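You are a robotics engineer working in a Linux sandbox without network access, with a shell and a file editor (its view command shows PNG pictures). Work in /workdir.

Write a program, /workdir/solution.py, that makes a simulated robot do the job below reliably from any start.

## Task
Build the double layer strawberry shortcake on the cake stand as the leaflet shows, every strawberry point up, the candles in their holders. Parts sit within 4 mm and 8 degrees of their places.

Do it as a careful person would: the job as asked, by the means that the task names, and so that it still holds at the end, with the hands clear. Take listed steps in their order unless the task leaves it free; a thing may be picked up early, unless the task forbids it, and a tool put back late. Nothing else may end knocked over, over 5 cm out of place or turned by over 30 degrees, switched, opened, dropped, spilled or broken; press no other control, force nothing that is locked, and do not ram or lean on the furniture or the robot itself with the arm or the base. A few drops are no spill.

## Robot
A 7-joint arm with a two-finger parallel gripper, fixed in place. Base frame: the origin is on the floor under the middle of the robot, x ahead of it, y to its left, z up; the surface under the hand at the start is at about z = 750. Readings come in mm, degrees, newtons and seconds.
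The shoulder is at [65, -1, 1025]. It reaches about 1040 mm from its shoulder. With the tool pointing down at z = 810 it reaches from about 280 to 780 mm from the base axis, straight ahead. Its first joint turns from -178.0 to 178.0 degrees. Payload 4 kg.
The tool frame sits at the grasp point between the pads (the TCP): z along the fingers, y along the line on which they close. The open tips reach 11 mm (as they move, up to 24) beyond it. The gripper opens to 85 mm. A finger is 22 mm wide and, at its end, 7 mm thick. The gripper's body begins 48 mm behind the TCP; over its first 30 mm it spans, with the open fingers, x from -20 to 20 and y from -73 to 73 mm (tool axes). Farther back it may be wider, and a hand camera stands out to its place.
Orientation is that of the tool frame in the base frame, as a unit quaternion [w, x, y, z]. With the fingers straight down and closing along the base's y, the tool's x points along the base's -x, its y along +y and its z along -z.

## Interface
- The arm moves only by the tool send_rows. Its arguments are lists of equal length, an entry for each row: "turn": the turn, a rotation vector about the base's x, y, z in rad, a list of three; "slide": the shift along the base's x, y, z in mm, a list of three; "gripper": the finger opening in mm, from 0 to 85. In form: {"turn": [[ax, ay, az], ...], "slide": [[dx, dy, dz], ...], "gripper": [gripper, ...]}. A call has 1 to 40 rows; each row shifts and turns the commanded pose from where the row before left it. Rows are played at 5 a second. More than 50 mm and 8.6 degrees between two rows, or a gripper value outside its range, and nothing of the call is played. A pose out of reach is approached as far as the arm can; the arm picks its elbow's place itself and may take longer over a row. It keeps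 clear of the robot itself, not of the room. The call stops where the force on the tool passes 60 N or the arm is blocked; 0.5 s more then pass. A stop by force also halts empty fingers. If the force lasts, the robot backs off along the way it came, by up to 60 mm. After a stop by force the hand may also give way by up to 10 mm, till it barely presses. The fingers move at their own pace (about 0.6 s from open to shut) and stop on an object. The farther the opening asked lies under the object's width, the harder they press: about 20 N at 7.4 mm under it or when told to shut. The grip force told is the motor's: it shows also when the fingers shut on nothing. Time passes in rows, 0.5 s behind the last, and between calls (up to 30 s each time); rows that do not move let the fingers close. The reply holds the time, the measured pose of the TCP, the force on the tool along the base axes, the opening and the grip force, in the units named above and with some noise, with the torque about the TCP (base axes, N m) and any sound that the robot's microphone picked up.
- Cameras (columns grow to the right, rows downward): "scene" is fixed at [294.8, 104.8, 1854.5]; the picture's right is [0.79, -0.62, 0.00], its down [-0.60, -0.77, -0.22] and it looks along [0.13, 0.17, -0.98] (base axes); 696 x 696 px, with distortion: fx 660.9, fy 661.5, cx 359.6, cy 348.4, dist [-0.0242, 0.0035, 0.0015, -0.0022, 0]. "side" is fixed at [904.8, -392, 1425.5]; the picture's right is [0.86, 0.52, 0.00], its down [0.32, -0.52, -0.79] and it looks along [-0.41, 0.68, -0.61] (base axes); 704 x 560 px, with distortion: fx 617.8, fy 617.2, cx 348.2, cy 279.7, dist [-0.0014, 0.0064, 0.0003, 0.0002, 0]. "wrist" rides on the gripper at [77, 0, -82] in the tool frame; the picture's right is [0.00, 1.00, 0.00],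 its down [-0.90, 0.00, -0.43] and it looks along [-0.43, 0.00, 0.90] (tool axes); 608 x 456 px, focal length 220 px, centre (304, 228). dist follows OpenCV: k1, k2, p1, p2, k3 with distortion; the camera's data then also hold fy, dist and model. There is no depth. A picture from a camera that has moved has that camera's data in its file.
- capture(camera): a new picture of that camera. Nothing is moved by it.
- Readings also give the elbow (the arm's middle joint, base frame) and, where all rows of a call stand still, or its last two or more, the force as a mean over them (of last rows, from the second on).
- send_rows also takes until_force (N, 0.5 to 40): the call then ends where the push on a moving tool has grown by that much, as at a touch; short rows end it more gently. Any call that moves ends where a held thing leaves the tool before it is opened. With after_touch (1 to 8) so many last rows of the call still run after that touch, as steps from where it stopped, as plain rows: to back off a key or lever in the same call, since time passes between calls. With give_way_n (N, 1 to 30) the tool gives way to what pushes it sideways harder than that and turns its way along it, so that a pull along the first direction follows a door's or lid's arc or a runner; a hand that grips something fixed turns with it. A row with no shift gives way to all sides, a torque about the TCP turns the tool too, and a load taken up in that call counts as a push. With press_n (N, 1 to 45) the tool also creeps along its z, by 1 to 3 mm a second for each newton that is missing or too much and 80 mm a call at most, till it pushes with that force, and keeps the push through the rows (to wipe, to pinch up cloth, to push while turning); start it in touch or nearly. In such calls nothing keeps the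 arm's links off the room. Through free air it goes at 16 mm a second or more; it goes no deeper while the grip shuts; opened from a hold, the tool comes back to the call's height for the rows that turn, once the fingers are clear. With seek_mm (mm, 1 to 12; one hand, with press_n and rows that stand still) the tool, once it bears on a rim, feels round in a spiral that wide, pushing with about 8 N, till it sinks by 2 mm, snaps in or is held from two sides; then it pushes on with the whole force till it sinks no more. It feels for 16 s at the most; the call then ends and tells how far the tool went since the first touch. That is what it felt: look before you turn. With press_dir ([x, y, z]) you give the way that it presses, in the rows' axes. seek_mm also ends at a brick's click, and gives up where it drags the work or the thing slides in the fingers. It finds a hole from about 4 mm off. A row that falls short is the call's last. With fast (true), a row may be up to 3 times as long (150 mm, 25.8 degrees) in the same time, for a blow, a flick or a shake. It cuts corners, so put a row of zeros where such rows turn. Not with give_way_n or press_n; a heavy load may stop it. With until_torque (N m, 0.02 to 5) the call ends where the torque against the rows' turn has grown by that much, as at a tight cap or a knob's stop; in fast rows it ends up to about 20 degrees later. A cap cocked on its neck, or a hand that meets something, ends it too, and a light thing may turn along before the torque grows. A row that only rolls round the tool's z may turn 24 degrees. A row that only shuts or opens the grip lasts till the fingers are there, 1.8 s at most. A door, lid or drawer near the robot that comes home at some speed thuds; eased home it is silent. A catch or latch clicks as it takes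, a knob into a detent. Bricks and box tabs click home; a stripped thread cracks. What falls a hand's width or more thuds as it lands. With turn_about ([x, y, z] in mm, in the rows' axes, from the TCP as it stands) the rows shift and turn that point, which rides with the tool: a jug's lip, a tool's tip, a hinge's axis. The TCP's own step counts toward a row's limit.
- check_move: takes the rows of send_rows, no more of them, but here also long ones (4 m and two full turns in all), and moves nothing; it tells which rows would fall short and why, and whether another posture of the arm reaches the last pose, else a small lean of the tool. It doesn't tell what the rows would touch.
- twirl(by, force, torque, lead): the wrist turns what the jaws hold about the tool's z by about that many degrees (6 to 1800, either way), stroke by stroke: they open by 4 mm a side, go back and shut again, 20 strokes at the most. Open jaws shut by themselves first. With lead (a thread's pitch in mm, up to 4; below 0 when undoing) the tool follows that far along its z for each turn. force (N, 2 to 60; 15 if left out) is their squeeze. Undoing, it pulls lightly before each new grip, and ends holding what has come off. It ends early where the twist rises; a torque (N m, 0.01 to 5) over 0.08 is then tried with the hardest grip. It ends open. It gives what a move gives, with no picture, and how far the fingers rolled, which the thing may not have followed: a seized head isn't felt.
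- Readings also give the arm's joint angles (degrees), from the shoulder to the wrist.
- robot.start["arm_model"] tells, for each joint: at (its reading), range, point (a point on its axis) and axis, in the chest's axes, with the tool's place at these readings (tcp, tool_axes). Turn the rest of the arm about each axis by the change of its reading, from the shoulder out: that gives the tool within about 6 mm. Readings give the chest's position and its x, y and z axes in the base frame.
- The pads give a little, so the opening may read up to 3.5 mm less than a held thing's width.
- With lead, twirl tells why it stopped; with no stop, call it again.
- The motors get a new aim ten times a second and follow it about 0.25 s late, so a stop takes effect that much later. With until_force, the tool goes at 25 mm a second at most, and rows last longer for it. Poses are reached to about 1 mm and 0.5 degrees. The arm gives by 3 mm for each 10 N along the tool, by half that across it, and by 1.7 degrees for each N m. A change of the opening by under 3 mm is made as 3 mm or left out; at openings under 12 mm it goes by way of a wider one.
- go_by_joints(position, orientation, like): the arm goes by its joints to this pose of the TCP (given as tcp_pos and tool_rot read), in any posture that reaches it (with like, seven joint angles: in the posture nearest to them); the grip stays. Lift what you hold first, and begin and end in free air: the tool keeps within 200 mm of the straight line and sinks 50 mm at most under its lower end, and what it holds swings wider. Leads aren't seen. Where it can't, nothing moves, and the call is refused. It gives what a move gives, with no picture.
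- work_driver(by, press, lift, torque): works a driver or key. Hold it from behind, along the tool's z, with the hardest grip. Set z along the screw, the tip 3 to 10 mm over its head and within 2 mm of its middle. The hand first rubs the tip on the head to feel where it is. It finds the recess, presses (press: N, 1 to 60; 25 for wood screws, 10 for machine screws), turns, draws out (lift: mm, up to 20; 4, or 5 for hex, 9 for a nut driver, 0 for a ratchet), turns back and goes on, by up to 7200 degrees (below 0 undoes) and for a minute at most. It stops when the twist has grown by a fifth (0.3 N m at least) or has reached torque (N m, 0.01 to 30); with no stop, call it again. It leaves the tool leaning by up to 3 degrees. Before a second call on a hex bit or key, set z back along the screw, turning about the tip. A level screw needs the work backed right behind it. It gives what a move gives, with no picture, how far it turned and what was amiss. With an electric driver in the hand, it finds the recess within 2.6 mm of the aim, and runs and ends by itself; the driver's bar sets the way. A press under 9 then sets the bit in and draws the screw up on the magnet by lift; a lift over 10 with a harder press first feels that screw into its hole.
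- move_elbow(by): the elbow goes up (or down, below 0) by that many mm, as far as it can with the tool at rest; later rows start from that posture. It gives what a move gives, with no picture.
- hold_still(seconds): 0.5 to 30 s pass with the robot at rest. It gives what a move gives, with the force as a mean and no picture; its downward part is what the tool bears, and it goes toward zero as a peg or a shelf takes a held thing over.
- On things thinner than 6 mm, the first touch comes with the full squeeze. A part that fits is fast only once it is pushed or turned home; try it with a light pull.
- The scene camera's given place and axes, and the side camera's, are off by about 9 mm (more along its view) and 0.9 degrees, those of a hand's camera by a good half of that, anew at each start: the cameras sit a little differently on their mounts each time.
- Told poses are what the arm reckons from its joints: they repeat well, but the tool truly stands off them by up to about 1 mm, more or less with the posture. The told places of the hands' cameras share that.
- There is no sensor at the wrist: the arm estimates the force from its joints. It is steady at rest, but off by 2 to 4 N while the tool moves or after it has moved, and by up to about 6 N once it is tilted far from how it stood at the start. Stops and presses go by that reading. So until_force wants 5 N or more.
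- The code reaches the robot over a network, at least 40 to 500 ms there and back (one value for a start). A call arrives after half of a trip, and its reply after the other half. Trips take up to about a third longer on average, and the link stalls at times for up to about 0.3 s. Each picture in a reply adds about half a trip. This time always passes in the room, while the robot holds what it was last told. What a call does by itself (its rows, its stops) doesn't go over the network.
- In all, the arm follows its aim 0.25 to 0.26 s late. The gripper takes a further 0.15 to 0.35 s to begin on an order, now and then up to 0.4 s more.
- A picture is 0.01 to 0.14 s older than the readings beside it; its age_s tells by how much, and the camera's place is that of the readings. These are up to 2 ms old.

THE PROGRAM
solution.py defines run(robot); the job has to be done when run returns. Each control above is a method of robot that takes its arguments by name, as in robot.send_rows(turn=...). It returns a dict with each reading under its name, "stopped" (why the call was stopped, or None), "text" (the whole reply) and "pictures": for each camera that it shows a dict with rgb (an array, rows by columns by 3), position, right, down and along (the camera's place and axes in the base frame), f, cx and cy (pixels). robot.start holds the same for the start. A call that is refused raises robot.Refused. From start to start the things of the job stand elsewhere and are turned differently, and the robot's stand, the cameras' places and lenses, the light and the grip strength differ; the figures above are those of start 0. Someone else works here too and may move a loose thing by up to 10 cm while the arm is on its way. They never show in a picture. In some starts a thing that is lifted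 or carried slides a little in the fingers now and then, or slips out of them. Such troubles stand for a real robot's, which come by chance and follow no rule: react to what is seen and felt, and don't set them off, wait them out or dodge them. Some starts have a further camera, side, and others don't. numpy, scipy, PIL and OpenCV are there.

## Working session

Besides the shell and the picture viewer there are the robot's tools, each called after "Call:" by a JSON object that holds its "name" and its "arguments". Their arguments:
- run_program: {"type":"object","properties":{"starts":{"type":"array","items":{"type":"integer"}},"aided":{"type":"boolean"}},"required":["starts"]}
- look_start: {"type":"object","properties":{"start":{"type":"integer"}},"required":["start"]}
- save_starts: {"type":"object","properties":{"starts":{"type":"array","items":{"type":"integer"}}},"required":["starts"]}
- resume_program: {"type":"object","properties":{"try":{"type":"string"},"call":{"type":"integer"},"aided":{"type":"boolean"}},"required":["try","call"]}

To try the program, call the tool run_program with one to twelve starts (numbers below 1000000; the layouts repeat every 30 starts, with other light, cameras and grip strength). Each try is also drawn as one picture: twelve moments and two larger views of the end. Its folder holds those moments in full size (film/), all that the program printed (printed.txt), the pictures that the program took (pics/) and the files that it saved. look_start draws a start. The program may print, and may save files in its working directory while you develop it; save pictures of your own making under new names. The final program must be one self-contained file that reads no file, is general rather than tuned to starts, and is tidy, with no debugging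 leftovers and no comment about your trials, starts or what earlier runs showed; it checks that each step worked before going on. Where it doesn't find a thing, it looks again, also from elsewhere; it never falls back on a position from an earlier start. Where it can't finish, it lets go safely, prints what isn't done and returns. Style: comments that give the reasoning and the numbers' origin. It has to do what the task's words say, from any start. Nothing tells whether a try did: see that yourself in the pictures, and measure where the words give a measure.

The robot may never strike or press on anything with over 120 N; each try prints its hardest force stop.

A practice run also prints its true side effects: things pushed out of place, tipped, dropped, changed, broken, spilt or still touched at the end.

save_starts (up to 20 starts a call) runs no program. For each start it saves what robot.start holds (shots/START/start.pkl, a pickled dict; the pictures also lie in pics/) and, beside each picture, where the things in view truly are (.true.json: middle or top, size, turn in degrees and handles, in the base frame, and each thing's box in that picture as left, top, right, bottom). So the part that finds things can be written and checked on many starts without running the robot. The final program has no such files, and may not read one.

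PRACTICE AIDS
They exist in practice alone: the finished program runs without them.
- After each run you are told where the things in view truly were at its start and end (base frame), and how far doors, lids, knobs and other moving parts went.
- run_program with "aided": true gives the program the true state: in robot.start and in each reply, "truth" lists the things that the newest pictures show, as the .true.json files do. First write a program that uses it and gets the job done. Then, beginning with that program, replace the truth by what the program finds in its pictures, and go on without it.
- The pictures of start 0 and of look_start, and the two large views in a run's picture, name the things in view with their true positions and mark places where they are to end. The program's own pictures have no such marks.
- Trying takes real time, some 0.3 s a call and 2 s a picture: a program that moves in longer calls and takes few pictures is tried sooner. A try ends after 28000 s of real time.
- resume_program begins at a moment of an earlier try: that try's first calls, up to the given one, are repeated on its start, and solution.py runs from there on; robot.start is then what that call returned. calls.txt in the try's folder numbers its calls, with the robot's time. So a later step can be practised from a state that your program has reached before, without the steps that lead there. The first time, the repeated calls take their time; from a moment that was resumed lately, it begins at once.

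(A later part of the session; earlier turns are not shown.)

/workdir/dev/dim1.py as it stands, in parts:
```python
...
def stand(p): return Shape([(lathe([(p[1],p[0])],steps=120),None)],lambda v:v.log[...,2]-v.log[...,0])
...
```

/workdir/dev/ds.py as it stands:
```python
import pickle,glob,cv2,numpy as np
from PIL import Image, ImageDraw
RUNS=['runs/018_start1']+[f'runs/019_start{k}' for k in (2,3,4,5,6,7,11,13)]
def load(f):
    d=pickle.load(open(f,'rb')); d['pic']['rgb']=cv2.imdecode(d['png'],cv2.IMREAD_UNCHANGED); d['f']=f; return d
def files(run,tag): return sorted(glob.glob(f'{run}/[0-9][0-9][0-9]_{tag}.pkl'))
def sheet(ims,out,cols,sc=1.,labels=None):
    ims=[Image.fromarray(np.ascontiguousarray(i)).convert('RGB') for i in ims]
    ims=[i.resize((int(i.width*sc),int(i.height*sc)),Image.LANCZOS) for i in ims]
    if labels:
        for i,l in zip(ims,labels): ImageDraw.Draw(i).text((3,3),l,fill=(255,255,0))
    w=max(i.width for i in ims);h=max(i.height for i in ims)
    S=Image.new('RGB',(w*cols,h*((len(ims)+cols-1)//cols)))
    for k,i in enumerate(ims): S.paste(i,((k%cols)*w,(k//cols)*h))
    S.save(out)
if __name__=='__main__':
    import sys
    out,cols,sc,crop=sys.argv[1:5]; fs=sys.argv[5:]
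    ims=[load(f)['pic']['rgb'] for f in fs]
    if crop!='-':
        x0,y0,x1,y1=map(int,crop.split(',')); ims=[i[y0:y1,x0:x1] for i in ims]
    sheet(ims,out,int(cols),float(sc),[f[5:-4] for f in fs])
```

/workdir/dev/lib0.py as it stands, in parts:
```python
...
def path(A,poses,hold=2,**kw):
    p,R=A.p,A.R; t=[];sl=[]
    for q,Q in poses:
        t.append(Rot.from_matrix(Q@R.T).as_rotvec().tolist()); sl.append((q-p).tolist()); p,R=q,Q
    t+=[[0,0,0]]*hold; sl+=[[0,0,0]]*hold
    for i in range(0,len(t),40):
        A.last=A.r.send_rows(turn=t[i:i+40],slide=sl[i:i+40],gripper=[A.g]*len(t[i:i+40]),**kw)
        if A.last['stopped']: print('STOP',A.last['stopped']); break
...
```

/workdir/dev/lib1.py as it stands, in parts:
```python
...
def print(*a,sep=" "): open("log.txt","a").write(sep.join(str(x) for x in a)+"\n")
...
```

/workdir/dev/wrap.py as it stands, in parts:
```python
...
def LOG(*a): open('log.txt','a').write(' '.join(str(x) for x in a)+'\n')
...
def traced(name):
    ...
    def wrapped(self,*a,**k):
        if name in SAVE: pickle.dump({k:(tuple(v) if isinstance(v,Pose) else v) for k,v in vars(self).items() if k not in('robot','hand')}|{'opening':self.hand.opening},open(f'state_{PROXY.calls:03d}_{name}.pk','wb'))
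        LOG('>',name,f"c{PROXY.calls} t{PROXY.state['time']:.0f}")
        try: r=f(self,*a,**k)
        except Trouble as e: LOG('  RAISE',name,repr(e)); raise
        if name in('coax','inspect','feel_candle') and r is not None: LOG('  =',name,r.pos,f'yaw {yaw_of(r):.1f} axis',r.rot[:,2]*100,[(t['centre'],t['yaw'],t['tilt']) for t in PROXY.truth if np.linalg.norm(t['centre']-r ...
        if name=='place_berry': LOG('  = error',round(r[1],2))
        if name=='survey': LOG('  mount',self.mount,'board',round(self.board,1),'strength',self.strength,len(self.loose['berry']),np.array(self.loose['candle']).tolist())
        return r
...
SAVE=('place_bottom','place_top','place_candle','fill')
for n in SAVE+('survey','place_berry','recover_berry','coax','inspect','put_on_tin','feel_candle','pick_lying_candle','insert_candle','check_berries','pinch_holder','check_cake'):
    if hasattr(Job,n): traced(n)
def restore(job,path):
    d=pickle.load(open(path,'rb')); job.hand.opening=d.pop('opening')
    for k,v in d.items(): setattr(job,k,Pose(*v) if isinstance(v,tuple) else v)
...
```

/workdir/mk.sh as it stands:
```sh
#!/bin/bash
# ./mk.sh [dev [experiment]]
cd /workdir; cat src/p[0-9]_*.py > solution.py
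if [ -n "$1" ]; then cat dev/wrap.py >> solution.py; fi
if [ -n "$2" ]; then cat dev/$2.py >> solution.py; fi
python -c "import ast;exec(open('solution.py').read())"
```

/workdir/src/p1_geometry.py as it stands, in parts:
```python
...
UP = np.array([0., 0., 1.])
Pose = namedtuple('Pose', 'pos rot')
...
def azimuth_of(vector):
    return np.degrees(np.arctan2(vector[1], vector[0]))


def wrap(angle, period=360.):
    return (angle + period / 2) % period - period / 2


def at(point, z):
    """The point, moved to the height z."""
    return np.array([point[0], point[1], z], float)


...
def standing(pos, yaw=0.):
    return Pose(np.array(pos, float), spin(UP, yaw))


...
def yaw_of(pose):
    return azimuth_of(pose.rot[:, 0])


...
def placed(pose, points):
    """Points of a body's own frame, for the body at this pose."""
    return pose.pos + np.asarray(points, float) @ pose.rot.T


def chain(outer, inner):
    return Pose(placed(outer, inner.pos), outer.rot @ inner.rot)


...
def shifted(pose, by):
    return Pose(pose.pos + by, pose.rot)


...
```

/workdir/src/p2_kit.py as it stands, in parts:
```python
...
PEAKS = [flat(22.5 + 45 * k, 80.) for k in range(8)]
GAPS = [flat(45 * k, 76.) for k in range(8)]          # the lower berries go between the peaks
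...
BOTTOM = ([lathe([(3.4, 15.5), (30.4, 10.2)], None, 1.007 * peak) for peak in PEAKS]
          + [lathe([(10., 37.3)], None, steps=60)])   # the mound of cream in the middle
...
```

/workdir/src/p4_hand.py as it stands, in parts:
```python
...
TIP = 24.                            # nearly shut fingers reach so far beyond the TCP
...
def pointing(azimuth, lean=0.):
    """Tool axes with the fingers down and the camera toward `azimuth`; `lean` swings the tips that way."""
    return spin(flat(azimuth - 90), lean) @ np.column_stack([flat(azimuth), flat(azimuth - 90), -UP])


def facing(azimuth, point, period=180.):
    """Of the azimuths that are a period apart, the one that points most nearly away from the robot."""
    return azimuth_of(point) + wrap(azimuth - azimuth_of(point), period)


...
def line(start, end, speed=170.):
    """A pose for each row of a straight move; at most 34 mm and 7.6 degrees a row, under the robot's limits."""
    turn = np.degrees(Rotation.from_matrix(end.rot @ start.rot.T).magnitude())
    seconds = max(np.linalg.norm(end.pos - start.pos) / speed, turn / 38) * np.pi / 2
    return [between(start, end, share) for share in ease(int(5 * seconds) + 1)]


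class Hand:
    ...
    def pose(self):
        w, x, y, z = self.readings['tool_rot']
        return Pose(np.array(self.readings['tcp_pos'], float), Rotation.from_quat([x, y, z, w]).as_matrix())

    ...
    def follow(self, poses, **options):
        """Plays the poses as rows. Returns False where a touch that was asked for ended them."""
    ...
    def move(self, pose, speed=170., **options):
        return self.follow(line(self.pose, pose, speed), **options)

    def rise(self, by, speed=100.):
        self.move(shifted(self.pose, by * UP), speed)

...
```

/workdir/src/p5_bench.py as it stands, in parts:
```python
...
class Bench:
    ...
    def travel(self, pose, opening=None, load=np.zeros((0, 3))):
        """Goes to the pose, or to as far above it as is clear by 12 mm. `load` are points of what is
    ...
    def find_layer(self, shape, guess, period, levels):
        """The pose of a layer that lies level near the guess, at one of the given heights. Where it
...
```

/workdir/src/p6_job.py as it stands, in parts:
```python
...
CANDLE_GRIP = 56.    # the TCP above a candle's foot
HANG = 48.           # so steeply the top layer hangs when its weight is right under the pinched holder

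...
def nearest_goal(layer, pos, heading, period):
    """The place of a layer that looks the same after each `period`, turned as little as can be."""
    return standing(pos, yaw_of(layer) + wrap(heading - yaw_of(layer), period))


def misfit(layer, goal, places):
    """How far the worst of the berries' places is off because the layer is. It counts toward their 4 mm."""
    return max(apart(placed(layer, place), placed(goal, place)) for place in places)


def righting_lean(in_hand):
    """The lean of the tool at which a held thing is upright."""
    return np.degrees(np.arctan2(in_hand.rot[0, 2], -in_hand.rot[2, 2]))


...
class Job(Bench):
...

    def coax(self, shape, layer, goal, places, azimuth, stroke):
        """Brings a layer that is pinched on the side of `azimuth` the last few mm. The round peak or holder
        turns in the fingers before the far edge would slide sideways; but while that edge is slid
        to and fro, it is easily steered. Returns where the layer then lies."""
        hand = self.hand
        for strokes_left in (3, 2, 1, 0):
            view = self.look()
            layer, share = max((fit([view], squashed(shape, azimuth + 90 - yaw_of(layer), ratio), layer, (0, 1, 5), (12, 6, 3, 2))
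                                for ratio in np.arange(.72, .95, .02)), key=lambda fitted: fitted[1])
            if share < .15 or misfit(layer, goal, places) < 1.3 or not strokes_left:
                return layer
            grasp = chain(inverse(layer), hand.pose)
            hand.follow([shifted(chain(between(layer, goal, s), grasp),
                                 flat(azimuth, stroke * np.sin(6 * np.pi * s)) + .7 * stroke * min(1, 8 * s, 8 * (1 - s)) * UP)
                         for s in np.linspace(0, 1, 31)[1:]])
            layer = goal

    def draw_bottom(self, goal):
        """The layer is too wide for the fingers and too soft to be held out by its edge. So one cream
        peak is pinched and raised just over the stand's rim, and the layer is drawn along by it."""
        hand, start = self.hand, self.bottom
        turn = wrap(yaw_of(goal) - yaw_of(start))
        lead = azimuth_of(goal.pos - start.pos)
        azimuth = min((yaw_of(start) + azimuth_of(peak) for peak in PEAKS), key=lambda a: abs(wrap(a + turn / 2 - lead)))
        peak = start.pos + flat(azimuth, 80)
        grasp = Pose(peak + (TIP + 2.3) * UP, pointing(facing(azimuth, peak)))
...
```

```bash
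cd /workdir && sed -n '/place_bottom/,$p' runs/042_start3/log.txt | cut -c1-220
```

```text
> place_bottom c22 t59
#11 c24 t63 draw_bottom [406.9, 517.0, 903.2] w40.0/0.0 F [-1.1, -0.5, 0.0]
    fit draw_bottom BOTTOM [363.6 584.1 828. ] moved [ 0.1 -0.1  0. ] yaw 10.0 tilt 0.0 share 0.36 | vs truth [ 0.6  0.1 -0.5] tilt 0 yaw -35.0
  grip draw_bottom 25.0 -> 25.5/0.9 Fz 1.9
  grip draw_bottom 22.0 -> 23.2/3.5 Fz 2.2
  grip draw_bottom 19.0 -> 20.7/5.9 Fz 2.4
> coax c33 t102
#12 c34 t102 coax [577.7, 290.1, 853.9] w20.7/5.5 F [1.1, -3.1, 3.2]
#13 c36 t109 coax [576.2, 293.5, 854.5] w20.7/5.4 F [-1.7, 3.2, 2.6]
#14 c38 t117 coax [573.8, 292.7, 855.4] w21.2/6.2 F [-1.4, 3.3, 3.1]
#15 c40 t124 coax [575.5, 294.1, 855.8] w20.7/5.6 F [-1.7, 2.5, 4.8]
  = coax [545.4 365.6 824.5] yaw -0.2 axis [  0.   0. 100.] [([542.0, 368.0, 821.0], -42.0, 1)]
  grip draw_bottom 40.0 -> 40.7/0.0 Fz 0.8
#16 c44 t134 find_layer [494.7, 331.2, 935.5] w84.9/0.1 F [0.0, -0.8, -1.7]
    fit find_layer BOTTOM [541.6 367.5 824.5] moved [-0.  0.  0.] yaw 2.6 tilt 0.0 share 0.67 | vs truth [-0.4  0.5 -1. ] tilt 0 yaw -42.0
#17 c46 t139 draw_bottom [616.4, 339.9, 900.7] w40.5/0.1 F [-1.5, 0.1, 0.1]
    fit draw_bottom BOTTOM [540.4 367.7 824.5] moved [-1.2  0.2  0. ] yaw 2.8 tilt 0.0 share 0.42 | vs truth [-1.6  0.7 -1. ] tilt 0 yaw -42.0
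  grip draw_bottom 25.0 -> 25.5/0.6 Fz 0.7
  grip draw_bottom 22.0 -> 22.8/3.2 Fz 0.0
  grip draw_bottom 19.0 -> 20.7/7.8 Fz 0.0
> coax c50 t149
#18 c51 t149 coax [616.9, 340.7, 851.0] w20.7/7.8 F [-1.3, 0.0, 0.0]
#19 c53 t156 coax [620.7, 331.3, 851.8] w20.7/7.5 F [-2.1, 0.4, 0.0]
#20 c55 t164 coax [619.5, 331.8, 852.1] w20.5/6.8 F [-3.6, 1.2, 0.7]
#21 c57 t171 coax [621.0, 334.3, 852.5] w20.5/6.0 F [-3.9, 1.5, 2.5]
  = coax [547.  364.4 824.5] yaw 0.6 axis [  0.   0. 100.] [([545.0, 358.0, 821.0], -40.0, 0)]
  grip draw_bottom 40.0 -> 40.5/0.0 Fz 0.2
#22 c61 t180 find_layer [495.5, 329.6, 935.3] w85.1/0.1 F [0.9, -0.7, 0.7]
    fit find_layer BOTTOM [545.2 358.6 824.5] moved [ 0. -0.  0.] yaw 5.3 tilt 0.0 share 0.67 | vs truth [-0.8 -0.4 -1. ] tilt 0 yaw -40.0
#23 c63 t184 draw_bottom [569.4, 435.1, 900.6] w40.5/0.1 F [-1.0, -1.5, 0.6]
    fit draw_bottom BOTTOM [545.4 358.4 824.5] moved [ 0.2 -0.3  0. ] yaw 5.4 tilt 0.0 share 0.39 | vs truth [-0.6 -0.6 -1. ] tilt 0 yaw -40.0
  grip draw_bottom 25.0 -> 25.5/1.1 Fz 1.7
  grip draw_bottom 22.0 -> 22.8/3.5 Fz 1.6
  grip draw_bottom 19.0 -> 20.7/7.9 Fz 1.7
> coax c67 t195
#24 c68 t195 coax [568.6, 435.4, 850.8] w20.7/7.9 F [0.0, 1.1, 1.7]
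#25 c70 t202 coax [579.3, 436.1, 851.5] w20.7/5.6 F [-1.2, -3.6, 0.1]
#26 c72 t210 coax [580.7, 436.9, 852.1] w20.7/5.2 F [-1.4, -3.7, 0.3]
#27 c74 t217 coax [580.8, 441.5, 853.1] w20.7/5.9 F [-2.6, -3.4, 2.7]
  = coax [547.7 362.4 824.5] yaw 0.7 axis [  0.   0. 100.] [([558.0, 365.0, 821.0], -39.0, 0)]
  grip draw_bottom 40.0 -> 40.5/0.1 Fz 0.2
#28 c78 t225 find_layer [495.7, 329.0, 935.3] w85.1/0.0 F [0.6, 0.4, -0.2]
    fit find_layer BOTTOM [555.6 364.8 824.5] moved [0. 0. 0.] yaw 5.9 tilt 0.0 share 0.66 | vs truth [-0.4 -0.2 -2. ] tilt 1 yaw -39.0
#29 c80 t230 draw_bottom [478.9, 387.3, 900.7] w39.6/0.0 F [-0.1, -1.0, 0.4]
    fit draw_bottom BOTTOM [556.  364.8 824.5] moved [0.4 0.  0. ] yaw 6.1 tilt 0.0 share 0.34 | vs truth [ 0.  -0.2 -2. ] tilt 1 yaw -39.0
  grip draw_bottom 25.0 -> 25.5/1.4 Fz 1.3
  grip draw_bottom 22.0 -> 23.2/5.0 Fz 5.4
  grip draw_bottom 19.0 -> 20.7/7.5 Fz 3.2
> coax c84 t240
#30 c85 t240 coax [479.1, 388.1, 852.4] w20.7/7.5 F [-1.1, 2.6, 3.2]
  STOP coax stopped in row 16: the held thing left the tool; the command [476.6, 392.2, 856.0] 20.5 6.9
  grip coax -1 -> 20.0/5.9 Fz 0.8
#31 c89 t250 coax [475.3, 394.4, 857.3] w21.2/6.6 F [1.6, 0.6, 9.8]
#32 c91 t257 coax [474.9, 394.4, 857.6] w21.2/7.6 F [1.6, -0.1, 9.3]
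  STOP coax stopped in row 18: the held thing left the tool; the command [477.9, 393.9, 856.7] 22.1 8.5
  grip coax -1 -> 20.7/7.3 Fz 2.0
  STOP coax stopped in row 9: the held thing left the tool; the commande [471.0, 397.7, 861.7] 20.7 4.9
  grip coax -1 -> 20.5/4.4 Fz -0.5
#33 c97 t270 coax [478.4, 397.2, 860.4] w20.7/5.9 F [2.2, 0.8, 4.6]
  = coax [549.  370.1 824.5] yaw 1.0 axis [  0.   0. 100.] [([546.0, 363.0, 821.0], -45.0, 0)]
  grip draw_bottom 40.0 -> 40.0/0.0 Fz 0.5
#34 c101 t280 find_layer [497.6, 335.5, 936.0] w85.1/0.0 F [1.0, -0.5, -0.6]
    fit find_layer BOTTOM [544.6 363.  824.5] moved [ 0. -0.  0.] yaw 0.9 tilt 0.0 share 0.65 | vs truth [-0.4 -0.   0. ] tilt 0 yaw -44.0
#35 c103 t283 draw_bottom [618.4, 393.7, 900.1] w40.5/0.1 F [-0.8, -1.6, 0.1]
    fit draw_bottom BOTTOM [544.2 362.5 824.5] moved [-0.4 -0.5  0. ] yaw 1.1 tilt 0.0 share 0.38 | vs truth [-0.8 -0.5  0. ] tilt 0 yaw -44.0
  grip draw_bottom 25.0 -> 25.3/2.0 Fz -0.1
  grip draw_bottom 22.0 -> 23.7/4.1 Fz 2.3
  grip draw_bottom 19.0 -> 21.2/9.4 Fz 2.7
> coax c107 t294
#36 c108 t294 coax [617.7, 395.3, 852.0] w21.2/9.4 F [-1.5, 2.3, 2.7]
#37 c110 t302 coax [619.5, 395.2, 855.0] w20.7/5.4 F [-4.2, -1.8, 4.8]
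#38 c112 t309 coax [623.8, 394.9, 855.8] w20.7/6.3 F [-2.9, -1.5, 5.9]
  = coax [546.2 364.6 824.5] yaw -0.2 axis [  0.   0. 100.] [([547.0, 367.0, 823.0], -53.0, 3)]
  grip draw_bottom 40.0 -> 40.7/0.0 Fz -0.1
#39 c116 t317 find_layer [495.2, 330.7, 935.2] w85.1/0.1 F [0.6, -0.3, -0.4]
    fit find_layer BOTTOM [547.  365.7 824.5] moved [ 0. -0.  0.] yaw -7.5 tilt 0.0 share 0.62 | vs truth [ 0.  -0.3  0. ] tilt 0 yaw -52.0
  RAISE place_bottom Trouble('the bottom layer could not be centred on the stand')
```

```bash
cd /workdir && python - <<'E'
import sys; sys.path.insert(0,'dev')
from ds import *
for f in sorted(glob.glob('runs/042_start3/0*.pkl'))[9:]:
    d=load(f); t=[t for t in d['truth'] if 'bottom' in t['name']]
    w,x,y,z=d['state']['tool_rot']
    print(f[15:], d['state']['tcp_pos'], [(t['centre'],t['yaw'],t['tilt']) for t in t])
E
python dev/ds.py view/a.png 3 0.9 - runs/042_start3/01[2-5]_*.pkl runs/042_start3/01[89]_*.pkl
```

```text
/010_find_layer.pkl [332.7, 536.8, 939.0] [([363.0, 584.0, 825.0], -35.0, 0)]
/011_draw_bottom.pkl [406.9, 517.0, 903.2] [([363.0, 584.0, 825.0], -35.0, 0)]
/012_coax.pkl [577.7, 290.1, 853.9] [([540.0, 362.0, 821.0], -39.0, 0)]
/013_coax.pkl [576.2, 293.5, 854.5] [([540.0, 366.0, 821.0], -40.0, 0)]
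/014_coax.pkl [573.8, 292.7, 855.4] [([540.0, 366.0, 821.0], -42.0, 0)]
/015_coax.pkl [575.5, 294.1, 855.8] [([542.0, 368.0, 821.0], -42.0, 1)]
/016_find_layer.pkl [494.7, 331.2, 935.5] [([542.0, 367.0, 822.0], -42.0, 0)]
/017_draw_bottom.pkl [616.4, 339.9, 900.7] [([542.0, 367.0, 822.0], -42.0, 0)]
/018_coax.pkl [616.9, 340.7, 851.0] [([542.0, 368.0, 822.0], -42.0, 0)]
/019_coax.pkl [620.7, 331.3, 851.8] [([547.0, 360.0, 821.0], -44.0, 0)]
/020_coax.pkl [619.5, 331.8, 852.1] [([545.0, 358.0, 821.0], -42.0, 0)]
/021_coax.pkl [621.0, 334.3, 852.5] [([545.0, 358.0, 821.0], -40.0, 0)]
/022_find_layer.pkl [495.5, 329.6, 935.3] [([546.0, 359.0, 822.0], -40.0, 0)]
/023_draw_bottom.pkl [569.4, 435.1, 900.6] [([546.0, 359.0, 822.0], -40.0, 0)]
/024_coax.pkl [568.6, 435.4, 850.8] [([546.0, 359.0, 822.0], -40.0, 0)]
/025_coax.pkl [579.3, 436.1, 851.5] [([553.0, 361.0, 822.0], -42.0, 0)]
/026_coax.pkl [580.7, 436.9, 852.1] [([556.0, 361.0, 821.0], -40.0, 0)]
/027_coax.pkl [580.8, 441.5, 853.1] [([558.0, 365.0, 821.0], -39.0, 0)]
/028_find_layer.pkl [495.7, 329.0, 935.3] [([556.0, 365.0, 823.0], -39.0, 1)]
/029_draw_bottom.pkl [478.9, 387.3, 900.7] [([556.0, 365.0, 823.0], -39.0, 1)]
/030_coax.pkl [479.1, 388.1, 852.4] [([552.0, 358.0, 823.0], -35.0, 0)]
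/031_coax.pkl [475.3, 394.4, 857.3] [([546.0, 366.0, 823.0], -39.0, 2)]
/032_coax.pkl [474.9, 394.4, 857.6] [([543.0, 363.0, 824.0], -42.0, 3)]
/033_coax.pkl [478.4, 397.2, 860.4] [([546.0, 363.0, 821.0], -45.0, 0)]
/034_find_layer.pkl [497.6, 335.5, 936.0] [([545.0, 363.0, 821.0], -44.0, 0)]
/035_draw_bottom.pkl [618.4, 393.7, 900.1] [([545.0, 363.0, 821.0], -44.0, 0)]
/036_coax.pkl [617.7, 395.3, 852.0] [([546.0, 359.0, 821.0], -47.0, 0)]
/037_coax.pkl [619.5, 395.2, 855.0] [([546.0, 363.0, 823.0], -50.0, 3)]
/038_coax.pkl [623.8, 394.9, 855.8] [([547.0, 367.0, 823.0], -53.0, 3)]
/039_find_layer.pkl [495.2, 330.7, 935.2] [([547.0, 366.0, 821.0], -52.0, 0)]
```

View /workdir/view/a.png

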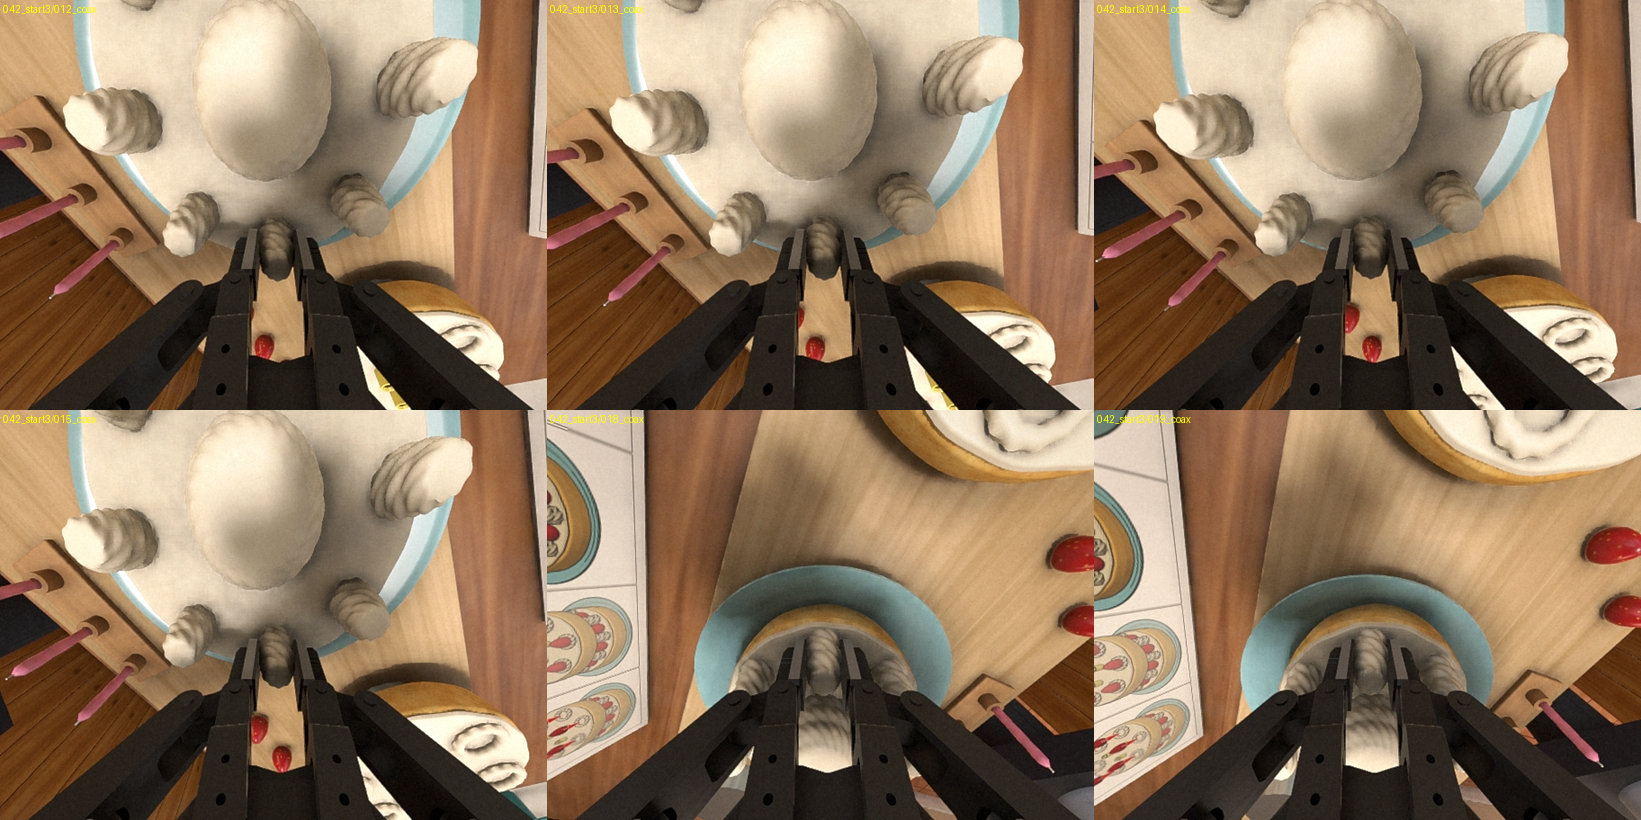

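```bash
cd /workdir && cp -r src old/src_042 && python - <<'E'
p='src/p6_job.py'; s=open(p).read()
a=s.index("    def coax(self"); b=s.index("    def draw_bottom(self")
s=s[:a]+'''    def nudge(self, layer, knob, push, width, height):
        """Pushes a peak or a holder with the inside of one open finger; a pinch would squash the layer
        out of true. The tips are `height` above the layer. Returns where the layer should then lie."""
        hand = self.hand
        spot, along = placed(layer, knob), push / np.linalg.norm(push)
        astride = Pose(spot + (TIP + height) * UP, pointing(facing(azimuth_of(push) + 90, spot)))
        self.travel(shifted(astride, 30 * UP), width + 12)
        hand.move(astride, 60.)
        turn = np.degrees(np.cross(spot - layer.pos, push)[2] / FRICTION_RADIUS ** 2)
        layer = standing(layer.pos + push, yaw_of(layer) + turn)
        touch = shifted(astride, (hand.width - width) / 2 * along)
        hand.follow(line(astride, touch, 15.) + line(touch, shifted(touch, placed(layer, knob) - spot), 8.))
        hand.move(shifted(hand.pose, -3 * along), 30.)
        hand.rise(25)
        return layer

    def centre(self, shape, layer, period, places, knobs, width, height):
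        """Nudges a layer that lies on the stand, or on the cake, into its place. Returns its pose."""
        for slack in np.linspace(1., 2.4, 8):
            goal = nearest_goal(layer, self.stand.pos, self.heading, period)
            if misfit(layer, goal, places) < slack:
                break
            for knob, push in plan_nudges(layer, goal, knobs):
                layer = self.nudge(layer, knob, push, width, height)
            layer = self.find_layer(shape, layer, period, [layer.pos[2]])
        return layer

'''+s[b:]
s=s.replace('''def righting_lean(in_hand):''','''def plan_nudges(layer, goal, knobs):
    """One or two pushes, as (knob, shift of the layer's middle), that bring the layer to the goal.
    A flat thing that is pushed slowly moves along the force, and turns by lever times shift over
    the square of its friction radius."""
    wanted = np.append((goal.pos - layer.pos)[:2], FRICTION_RADIUS * np.radians(wrap(yaw_of(goal) - yaw_of(layer))))
    plans = []
    for chosen in itertools.chain(itertools.combinations(knobs, 1), itertools.combinations(knobs, 2)):
        effect = np.hstack([[[1, 0], [0, 1], np.cross(UP, layer.rot @ knob)[:2] / FRICTION_RADIUS] for knob in chosen])
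        pushes = np.linalg.lstsq(effect, wanted, rcond=None)[0]
        # What is left over, plus the errors that the pushes bring in: 0.5 mm each and a tenth of their length.
        error = np.linalg.norm(effect @ pushes - wanted) + .5 * len(chosen) + .1 * np.linalg.norm(pushes)
        plans.append((error, [(knob, at(push, 0)) for knob, push in zip(chosen, pushes.reshape(-1, 2))]))
    return min(plans, key=lambda plan: plan[0])[1]


def righting_lean(in_hand):''')
s=s.replace('''HANG = 48. ''','''FRICTION_RADIUS = 80.
HANG = 48. ''')
open(p,'w').write(s)
p='dev/wrap.py'; s=open(p).read()
s=s.replace("'coax','inspect','feel_candle')","'nudge','inspect','feel_candle')").replace("'recover_berry','coax',","'recover_berry','nudge',")
s=s.replace("""LOG('>',name,f"c{PROXY.calls} t{PROXY.state['time']:.0f}")""","""LOG('>',name,f"c{PROXY.calls} t{PROXY.state['time']:.0f}",*((a[0].rot@a[1],a[2]) if name=='nudge' else ()))""")
open(p,'w').write(s)
E
cat > dev/e1.py <<'E'
def experiment(robot):
    job=Job(robot); restore(job,'/workdir/runs/042_start3/state_022_place_bottom.pk')
    job.hand.opening=85.
    job.bottom=standing([542,367,824.5],2.6)
    job.bottom=job.find_layer(BOTTOM,job.bottom,45,[824.5])
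    h=job.heading; s=job.stand
    for dx,dy,dh in ((0,0,0),(4,3,6),(0,0,0),(-3,5,-2),(0,0,0)):
        LOG('TARGET',dx,dy,dh)
        job.stand=shifted(s,np.array([dx,dy,0.])); job.heading=h+dh
        job.bottom=job.centre(BOTTOM,job.bottom,45,GAPS,PEAKS,26.5,8.)
        LOG('MISFIT',misfit(job.bottom,nearest_goal(job.bottom,job.stand.pos,job.heading,45),GAPS))
E
./mk.sh dev e1; grep -n "44\b" runs/042_start3/calls.txt | head -3
```

```text
44:44 134.3 s capture
86:86 244.6 s send_rows
```

Call:
{"name": "resume_program", "arguments": {"try": "042_start3", "call": 43, "aided": true}}

```text
start 3: the program ran to its end; ended at 638 s after 255 calls; force stops 0; side effects: none; picture: runs/043_start3/film.png
truly, at the start (base frame, mm): cake stand middle [547.0, 365.0, 777.0], turned -45.0 degrees; bottom sponge layer middle [363.0, 584.0, 825.0], turned -35.0 degrees; top sponge layer middle [767.0, 181.0, 816.0], turned -35.0 degrees; hulled strawberry middle [298.0, 349.0, 777.0], turned -45.0 degrees; hulled strawberry middle [319.0, 421.0, 777.0], turned 2.0 degrees; hulled strawberry middle [244.0, 397.0, 777.0], turned 49.0 degrees; hulled strawberry middle [268.0, 471.0, 777.0], turned 96.0 degrees; hulled strawberry middle [196.0, 451.0, 777.0], turned 143.0 degrees; hulled strawberry middle [212.0, 518.0, 777.0], turned -170.0 degrees; hulled strawberry middle [148.0, 504.0, 777.0], turned -123.0 degrees; hulled strawberry middle [530.0, 114.0, 777.0], turned -76.0 degrees; hulled strawberry middle [600.0, 133.0, 777.0], turned -29.0 degrees; hulled strawberry middle [585.0, 67.0, 777.0], turned 18.0 degrees; hulled strawberry middle [650.0, 81.0, 777.0], turned 65.0 degrees; hulled strawberry middle [633.0, 14.0, 777.0], turned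 112.0 degrees; hulled strawberry middle [705.0, 34.0, 777.0], turned 159.0 degrees
truly, at the end (base frame, mm): cake stand middle [547.0, 365.0, 777.0], turned -45.0 degrees; bottom sponge layer middle [546.0, 366.0, 821.0], turned -45.0 degrees; top sponge layer middle [767.0, 181.0, 816.0], turned -35.0 degrees; hulled strawberry middle [298.0, 349.0, 777.0], turned -45.0 degrees; hulled strawberry middle [319.0, 421.0, 777.0], turned 2.0 degrees; hulled strawberry middle [244.0, 397.0, 777.0], turned 49.0 degrees; hulled strawberry middle [268.0, 471.0, 777.0], turned 96.0 degrees; hulled strawberry middle [197.0, 451.0, 777.0], turned 143.0 degrees; hulled strawberry middle [213.0, 518.0, 777.0], turned -170.0 degrees; hulled strawberry middle [148.0, 504.0, 777.0], turned -123.0 degrees; hulled strawberry middle [530.0, 114.0, 777.0], turned -76.0 degrees; hulled strawberry middle [600.0, 133.0, 777.0], turned -29.0 degrees; hulled strawberry middle [585.0, 67.0, 777.0], turned 18.0 degrees; hulled strawberry middle [650.0, 81.0, 777.0], turned 65.0 degrees; hulled strawberry middle [633.0, 14.0, 777.0], turned 112.0 degrees; hulled strawberry middle [705.0, 34.0, 777.0], turned 159.0 degrees
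```

```bash
cd /workdir && grep -v '^#' runs/043_start3/log.txt | cut -c1-130 | sed 's/moved \[[^]]*\]//; s/axis.*//; s/tilt 0.0 //; s/| vs.*//'
```

```text
    fit find_layer BOTTOM [541.7 367.4 824.5]  yaw 2.7 share 0.66 
TARGET 0 0 0
> nudge c2 t136 [-34.1  72.4   0. ] [ 5.2 -2.5  0. ]
  = nudge [547.  364.9 824.5] yaw 0.1 
    fit find_layer BOTTOM [545.1 366.  824.5]  yaw 1.1 share 0.65 
> nudge c9 t150 [73.3 32.   0. ] [ 1.6 -1.2  0. ]
  = nudge [546.8 364.9 824.5] yaw -0.1 
    fit find_layer BOTTOM [545.3 365.9 824.5]  yaw 0.9 share 0.65 
> nudge c16 t163 [73.4 31.8  0. ] [ 1.4 -1.   0. ]
  = nudge [546.7 364.9 824.5] yaw -0.2 
    fit find_layer BOTTOM [545.3 365.9 824.5]  yaw 0.8 share 0.65 
> nudge c23 t177 [-31.7  73.5   0. ] [ 1.6 -1.   0. ]
  = nudge [546.9 364.9 824.5] yaw 0.1 
    fit find_layer BOTTOM [545.2 366.  824.5]  yaw 0.9 share 0.66 
> nudge c30 t190 [-31.7  73.4   0. ] [ 1.7 -1.1  0. ]
  = nudge [546.9 364.9 824.5] yaw 0.1 
    fit find_layer BOTTOM [545.3 365.9 824.5]  yaw 0.7 share 0.66 
> nudge c37 t202 [-31.6  73.5   0. ] [ 1.6 -1.1  0. ]
  = nudge [546.9 364.8 824.5] yaw 0.0 
    fit find_layer BOTTOM [545.5 366.1 824.5]  yaw 0.8 share 0.65 
> nudge c44 t215 [ 74.3 -29.6   0. ] [ 1.2 -1.5  0. ]
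  = nudge [546.7 364.6 824.5] yaw 0.1 
    fit find_layer BOTTOM [545.6 366.1 824.5]  yaw 0.8 share 0.67 
> nudge c51 t228 [ 74.3 -29.6   0. ] [ 1.2 -1.5  0. ]
  = nudge [546.7 364.6 824.5] yaw 0.1 
    fit find_layer BOTTOM [545.6 366.  824.5]  yaw 0.8 share 0.65 
MISFIT 2.8232370726720437
TARGET 4 3 6
> nudge c58 t241 [-29.6 -74.3   0. ] [ 3.5 -1.2  0. ]
  = nudge [549.1 364.7 824.5] yaw 3.5 
> nudge c63 t253 [ 75.6 -26.1   0. ] [1.7 3.1 0. ]
  = nudge [550.8 367.8 824.5] yaw 5.9 
    fit find_layer BOTTOM [550.  367.7 824.5]  yaw 4.5 share 0.62 
> nudge c70 t271 [-71.3 -36.3   0. ] [ 0.5 -0.9  0. ]
  = nudge [550.5 366.8 824.5] yaw 5.2 
> nudge c75 t280 [ 76.4 -23.8   0. ] [0.3 1.  0. ]
  = nudge [550.8 367.8 824.5] yaw 6.0 
    fit find_layer BOTTOM [550.1 367.8 824.5]  yaw 4.7 share 0.64 
> nudge c82 t294 [-71.1 -36.6   0. ] [ 0.4 -0.8  0. ]
  = nudge [550.5 367.  824.5] yaw 5.4 
> nudge c87 t303 [ 76.4 -23.6   0. ] [0.3 0.8 0. ]
  = nudge [550.8 367.8 824.5] yaw 6.0 
    fit find_layer BOTTOM [550.2 368.  824.5]  yaw 4.8 share 0.64 
> nudge c94 t317 [-76.2  24.3   0. ] [-0.2 -0.7  0. ]
  = nudge [550.  367.3 824.5] yaw 5.3 
> nudge c99 t328 [ 37.3 -70.8   0. ] [0.8 0.5 0. ]
  = nudge [550.8 367.8 824.5] yaw 6.0 
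    fit find_layer BOTTOM [550.2 368.  824.5]  yaw 4.8 share 0.65 
> nudge c106 t343 [-76.2  24.3   0. ] [-0.2 -0.7  0. ]
  = nudge [550.  367.3 824.5] yaw 5.3 
> nudge c111 t354 [ 37.3 -70.7   0. ] [0.8 0.4 0. ]
  = nudge [550.8 367.8 824.5] yaw 6.0 
    fit find_layer BOTTOM [550.2 368.1 824.5]  yaw 4.9 share 0.65 
> nudge c118 t369 [-76.3  24.2   0. ] [-0.1 -0.7  0. ]
  = nudge [550.1 367.5 824.5] yaw 5.4 
> nudge c123 t380 [ 37.4 -70.7   0. ] [0.7 0.3 0. ]
  = nudge [550.8 367.8 824.5] yaw 6.0 
    fit find_layer BOTTOM [550.3 368.2 824.5]  yaw 4.9 share 0.65 
MISFIT 1.9916316834911207
TARGET 0 0 0
> nudge c130 t398 [-24.2 -76.3   0. ] [-2.9  0.6  0. ]
  = nudge [547.4 368.8 824.5] yaw 2.8 
> nudge c135 t410 [ 75.3 -27.    0. ] [-0.6 -4.   0. ]
  = nudge [546.8 364.8 824.5] yaw -0.0 
    fit find_layer BOTTOM [547.9 364.9 824.5]  yaw 1.3 share 0.62 
> nudge c142 t426 [-73.2 -32.2   0. ] [-0.5  0.7  0. ]
  = nudge [547.3 365.6 824.5] yaw 0.6 
> nudge c147 t436 [ 74.2 -29.8   0. ] [-0.5 -0.8  0. ]
  = nudge [546.8 364.8 824.5] yaw -0.0 
    fit find_layer BOTTOM [547.7 365.  824.5]  yaw 1.1 share 0.65 
> nudge c154 t451 [-73.3 -32.1   0. ] [-0.5  0.6  0. ]
  = nudge [547.2 365.6 824.5] yaw 0.6 
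> nudge c159 t460 [ 74.2 -29.8   0. ] [-0.4 -0.8  0. ]
  = nudge [546.8 364.8 824.5] yaw -0.0 
    fit find_layer BOTTOM [547.7 364.9 824.5]  yaw 1.1 share 0.64 
> nudge c166 t475 [ 32.  -73.3   0. ] [-1.2 -0.2  0. ]
  = nudge [546.5 364.7 824.5] yaw 0.2 
    fit find_layer BOTTOM [546.9 364.9 824.5]  yaw 0.6 share 0.64 
MISFIT 0.9737865846392534
TARGET -3 5 -2
> nudge c173 t491 [-74.2  29.9   0. ] [-3.1  5.1  0. ]
  = nudge [543.8 369.9 824.5] yaw -2.0 
    fit find_layer BOTTOM [545.3 368.4 824.5]  yaw -1.2 share 0.66 
> nudge c180 t504 [ 29.1 -74.5   0. ] [-1.7  1.3  0. ]
  = nudge [543.6 369.7 824.5] yaw -1.9 
    fit find_layer BOTTOM [544.8 368.3 824.5]  yaw -1.3 share 0.67 
> nudge c187 t517 [-73.2  32.2   0. ] [-1.   1.6  0. ]
  = nudge [543.8 369.8 824.5] yaw -2.0 
    fit find_layer BOTTOM [545.  368.4 824.5]  yaw -1.4 share 0.65 
> nudge c194 t529 [-73.2  32.4   0. ] [-1.2  1.5  0. ]
  = nudge [543.8 369.9 824.5] yaw -2.0 
    fit find_layer BOTTOM [544.5 368.5 824.5]  yaw -1.4 share 0.66 
> nudge c201 t541 [-73.1  32.5   0. ] [-0.7  1.3  0. ]
  = nudge [543.8 369.8 824.5] yaw -2.1 
    fit find_layer BOTTOM [544.8 368.5 824.5]  yaw -1.4 share 0.68 
> nudge c208 t553 [-73.1  32.4   0. ] [-1.   1.3  0. ]
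  = nudge [543.8 369.8 824.5] yaw -2.0 
    fit find_layer BOTTOM [544.5 368.7 824.5]  yaw -1.5 share 0.66 
MISFIT 1.9490039584228822
TARGET 0 0 0
> nudge c215 t566 [-28.6  74.7   0. ] [ 1.  -1.9  0. ]
  = nudge [545.5 366.8 824.5] yaw -1.7 
> nudge c220 t576 [-74.8 -28.4   0. ] [ 1.3 -2.   0. ]
  = nudge [546.8 364.8 824.5] yaw -0.0 
    fit find_layer BOTTOM [545.1 366.9 824.5]  yaw -0.2 share 0.65 
> nudge c227 t588 [ 30.4 -74.    0. ] [ 1.4 -2.2  0. ]
  = nudge [546.5 364.7 824.5] yaw 0.2 
    fit find_layer BOTTOM [545.5 366.5 824.5]  yaw -0.1 share 0.66 
> nudge c234 t600 [ 30.4 -74.    0. ] [ 1.1 -1.8  0. ]
  = nudge [546.6 364.7 824.5] yaw 0.1 
    fit find_layer BOTTOM [545.8 366.4 824.5]  yaw -0.1 share 0.64 
> nudge c241 t613 [ 30.5 -74.    0. ] [ 0.9 -1.6  0. ]
  = nudge [546.7 364.7 824.5] yaw 0.0 
    fit find_layer BOTTOM [545.5 366.4 824.5]  yaw -0.1 share 0.64 
> nudge c248 t625 [ 30.5 -74.    0. ] [ 1.  -1.7  0. ]
  = nudge [546.6 364.7 824.5] yaw 0.1 
    fit find_layer BOTTOM [545.6 366.3 824.5]  yaw -0.1 share 0.65 
MISFIT 1.9831241417791718
```

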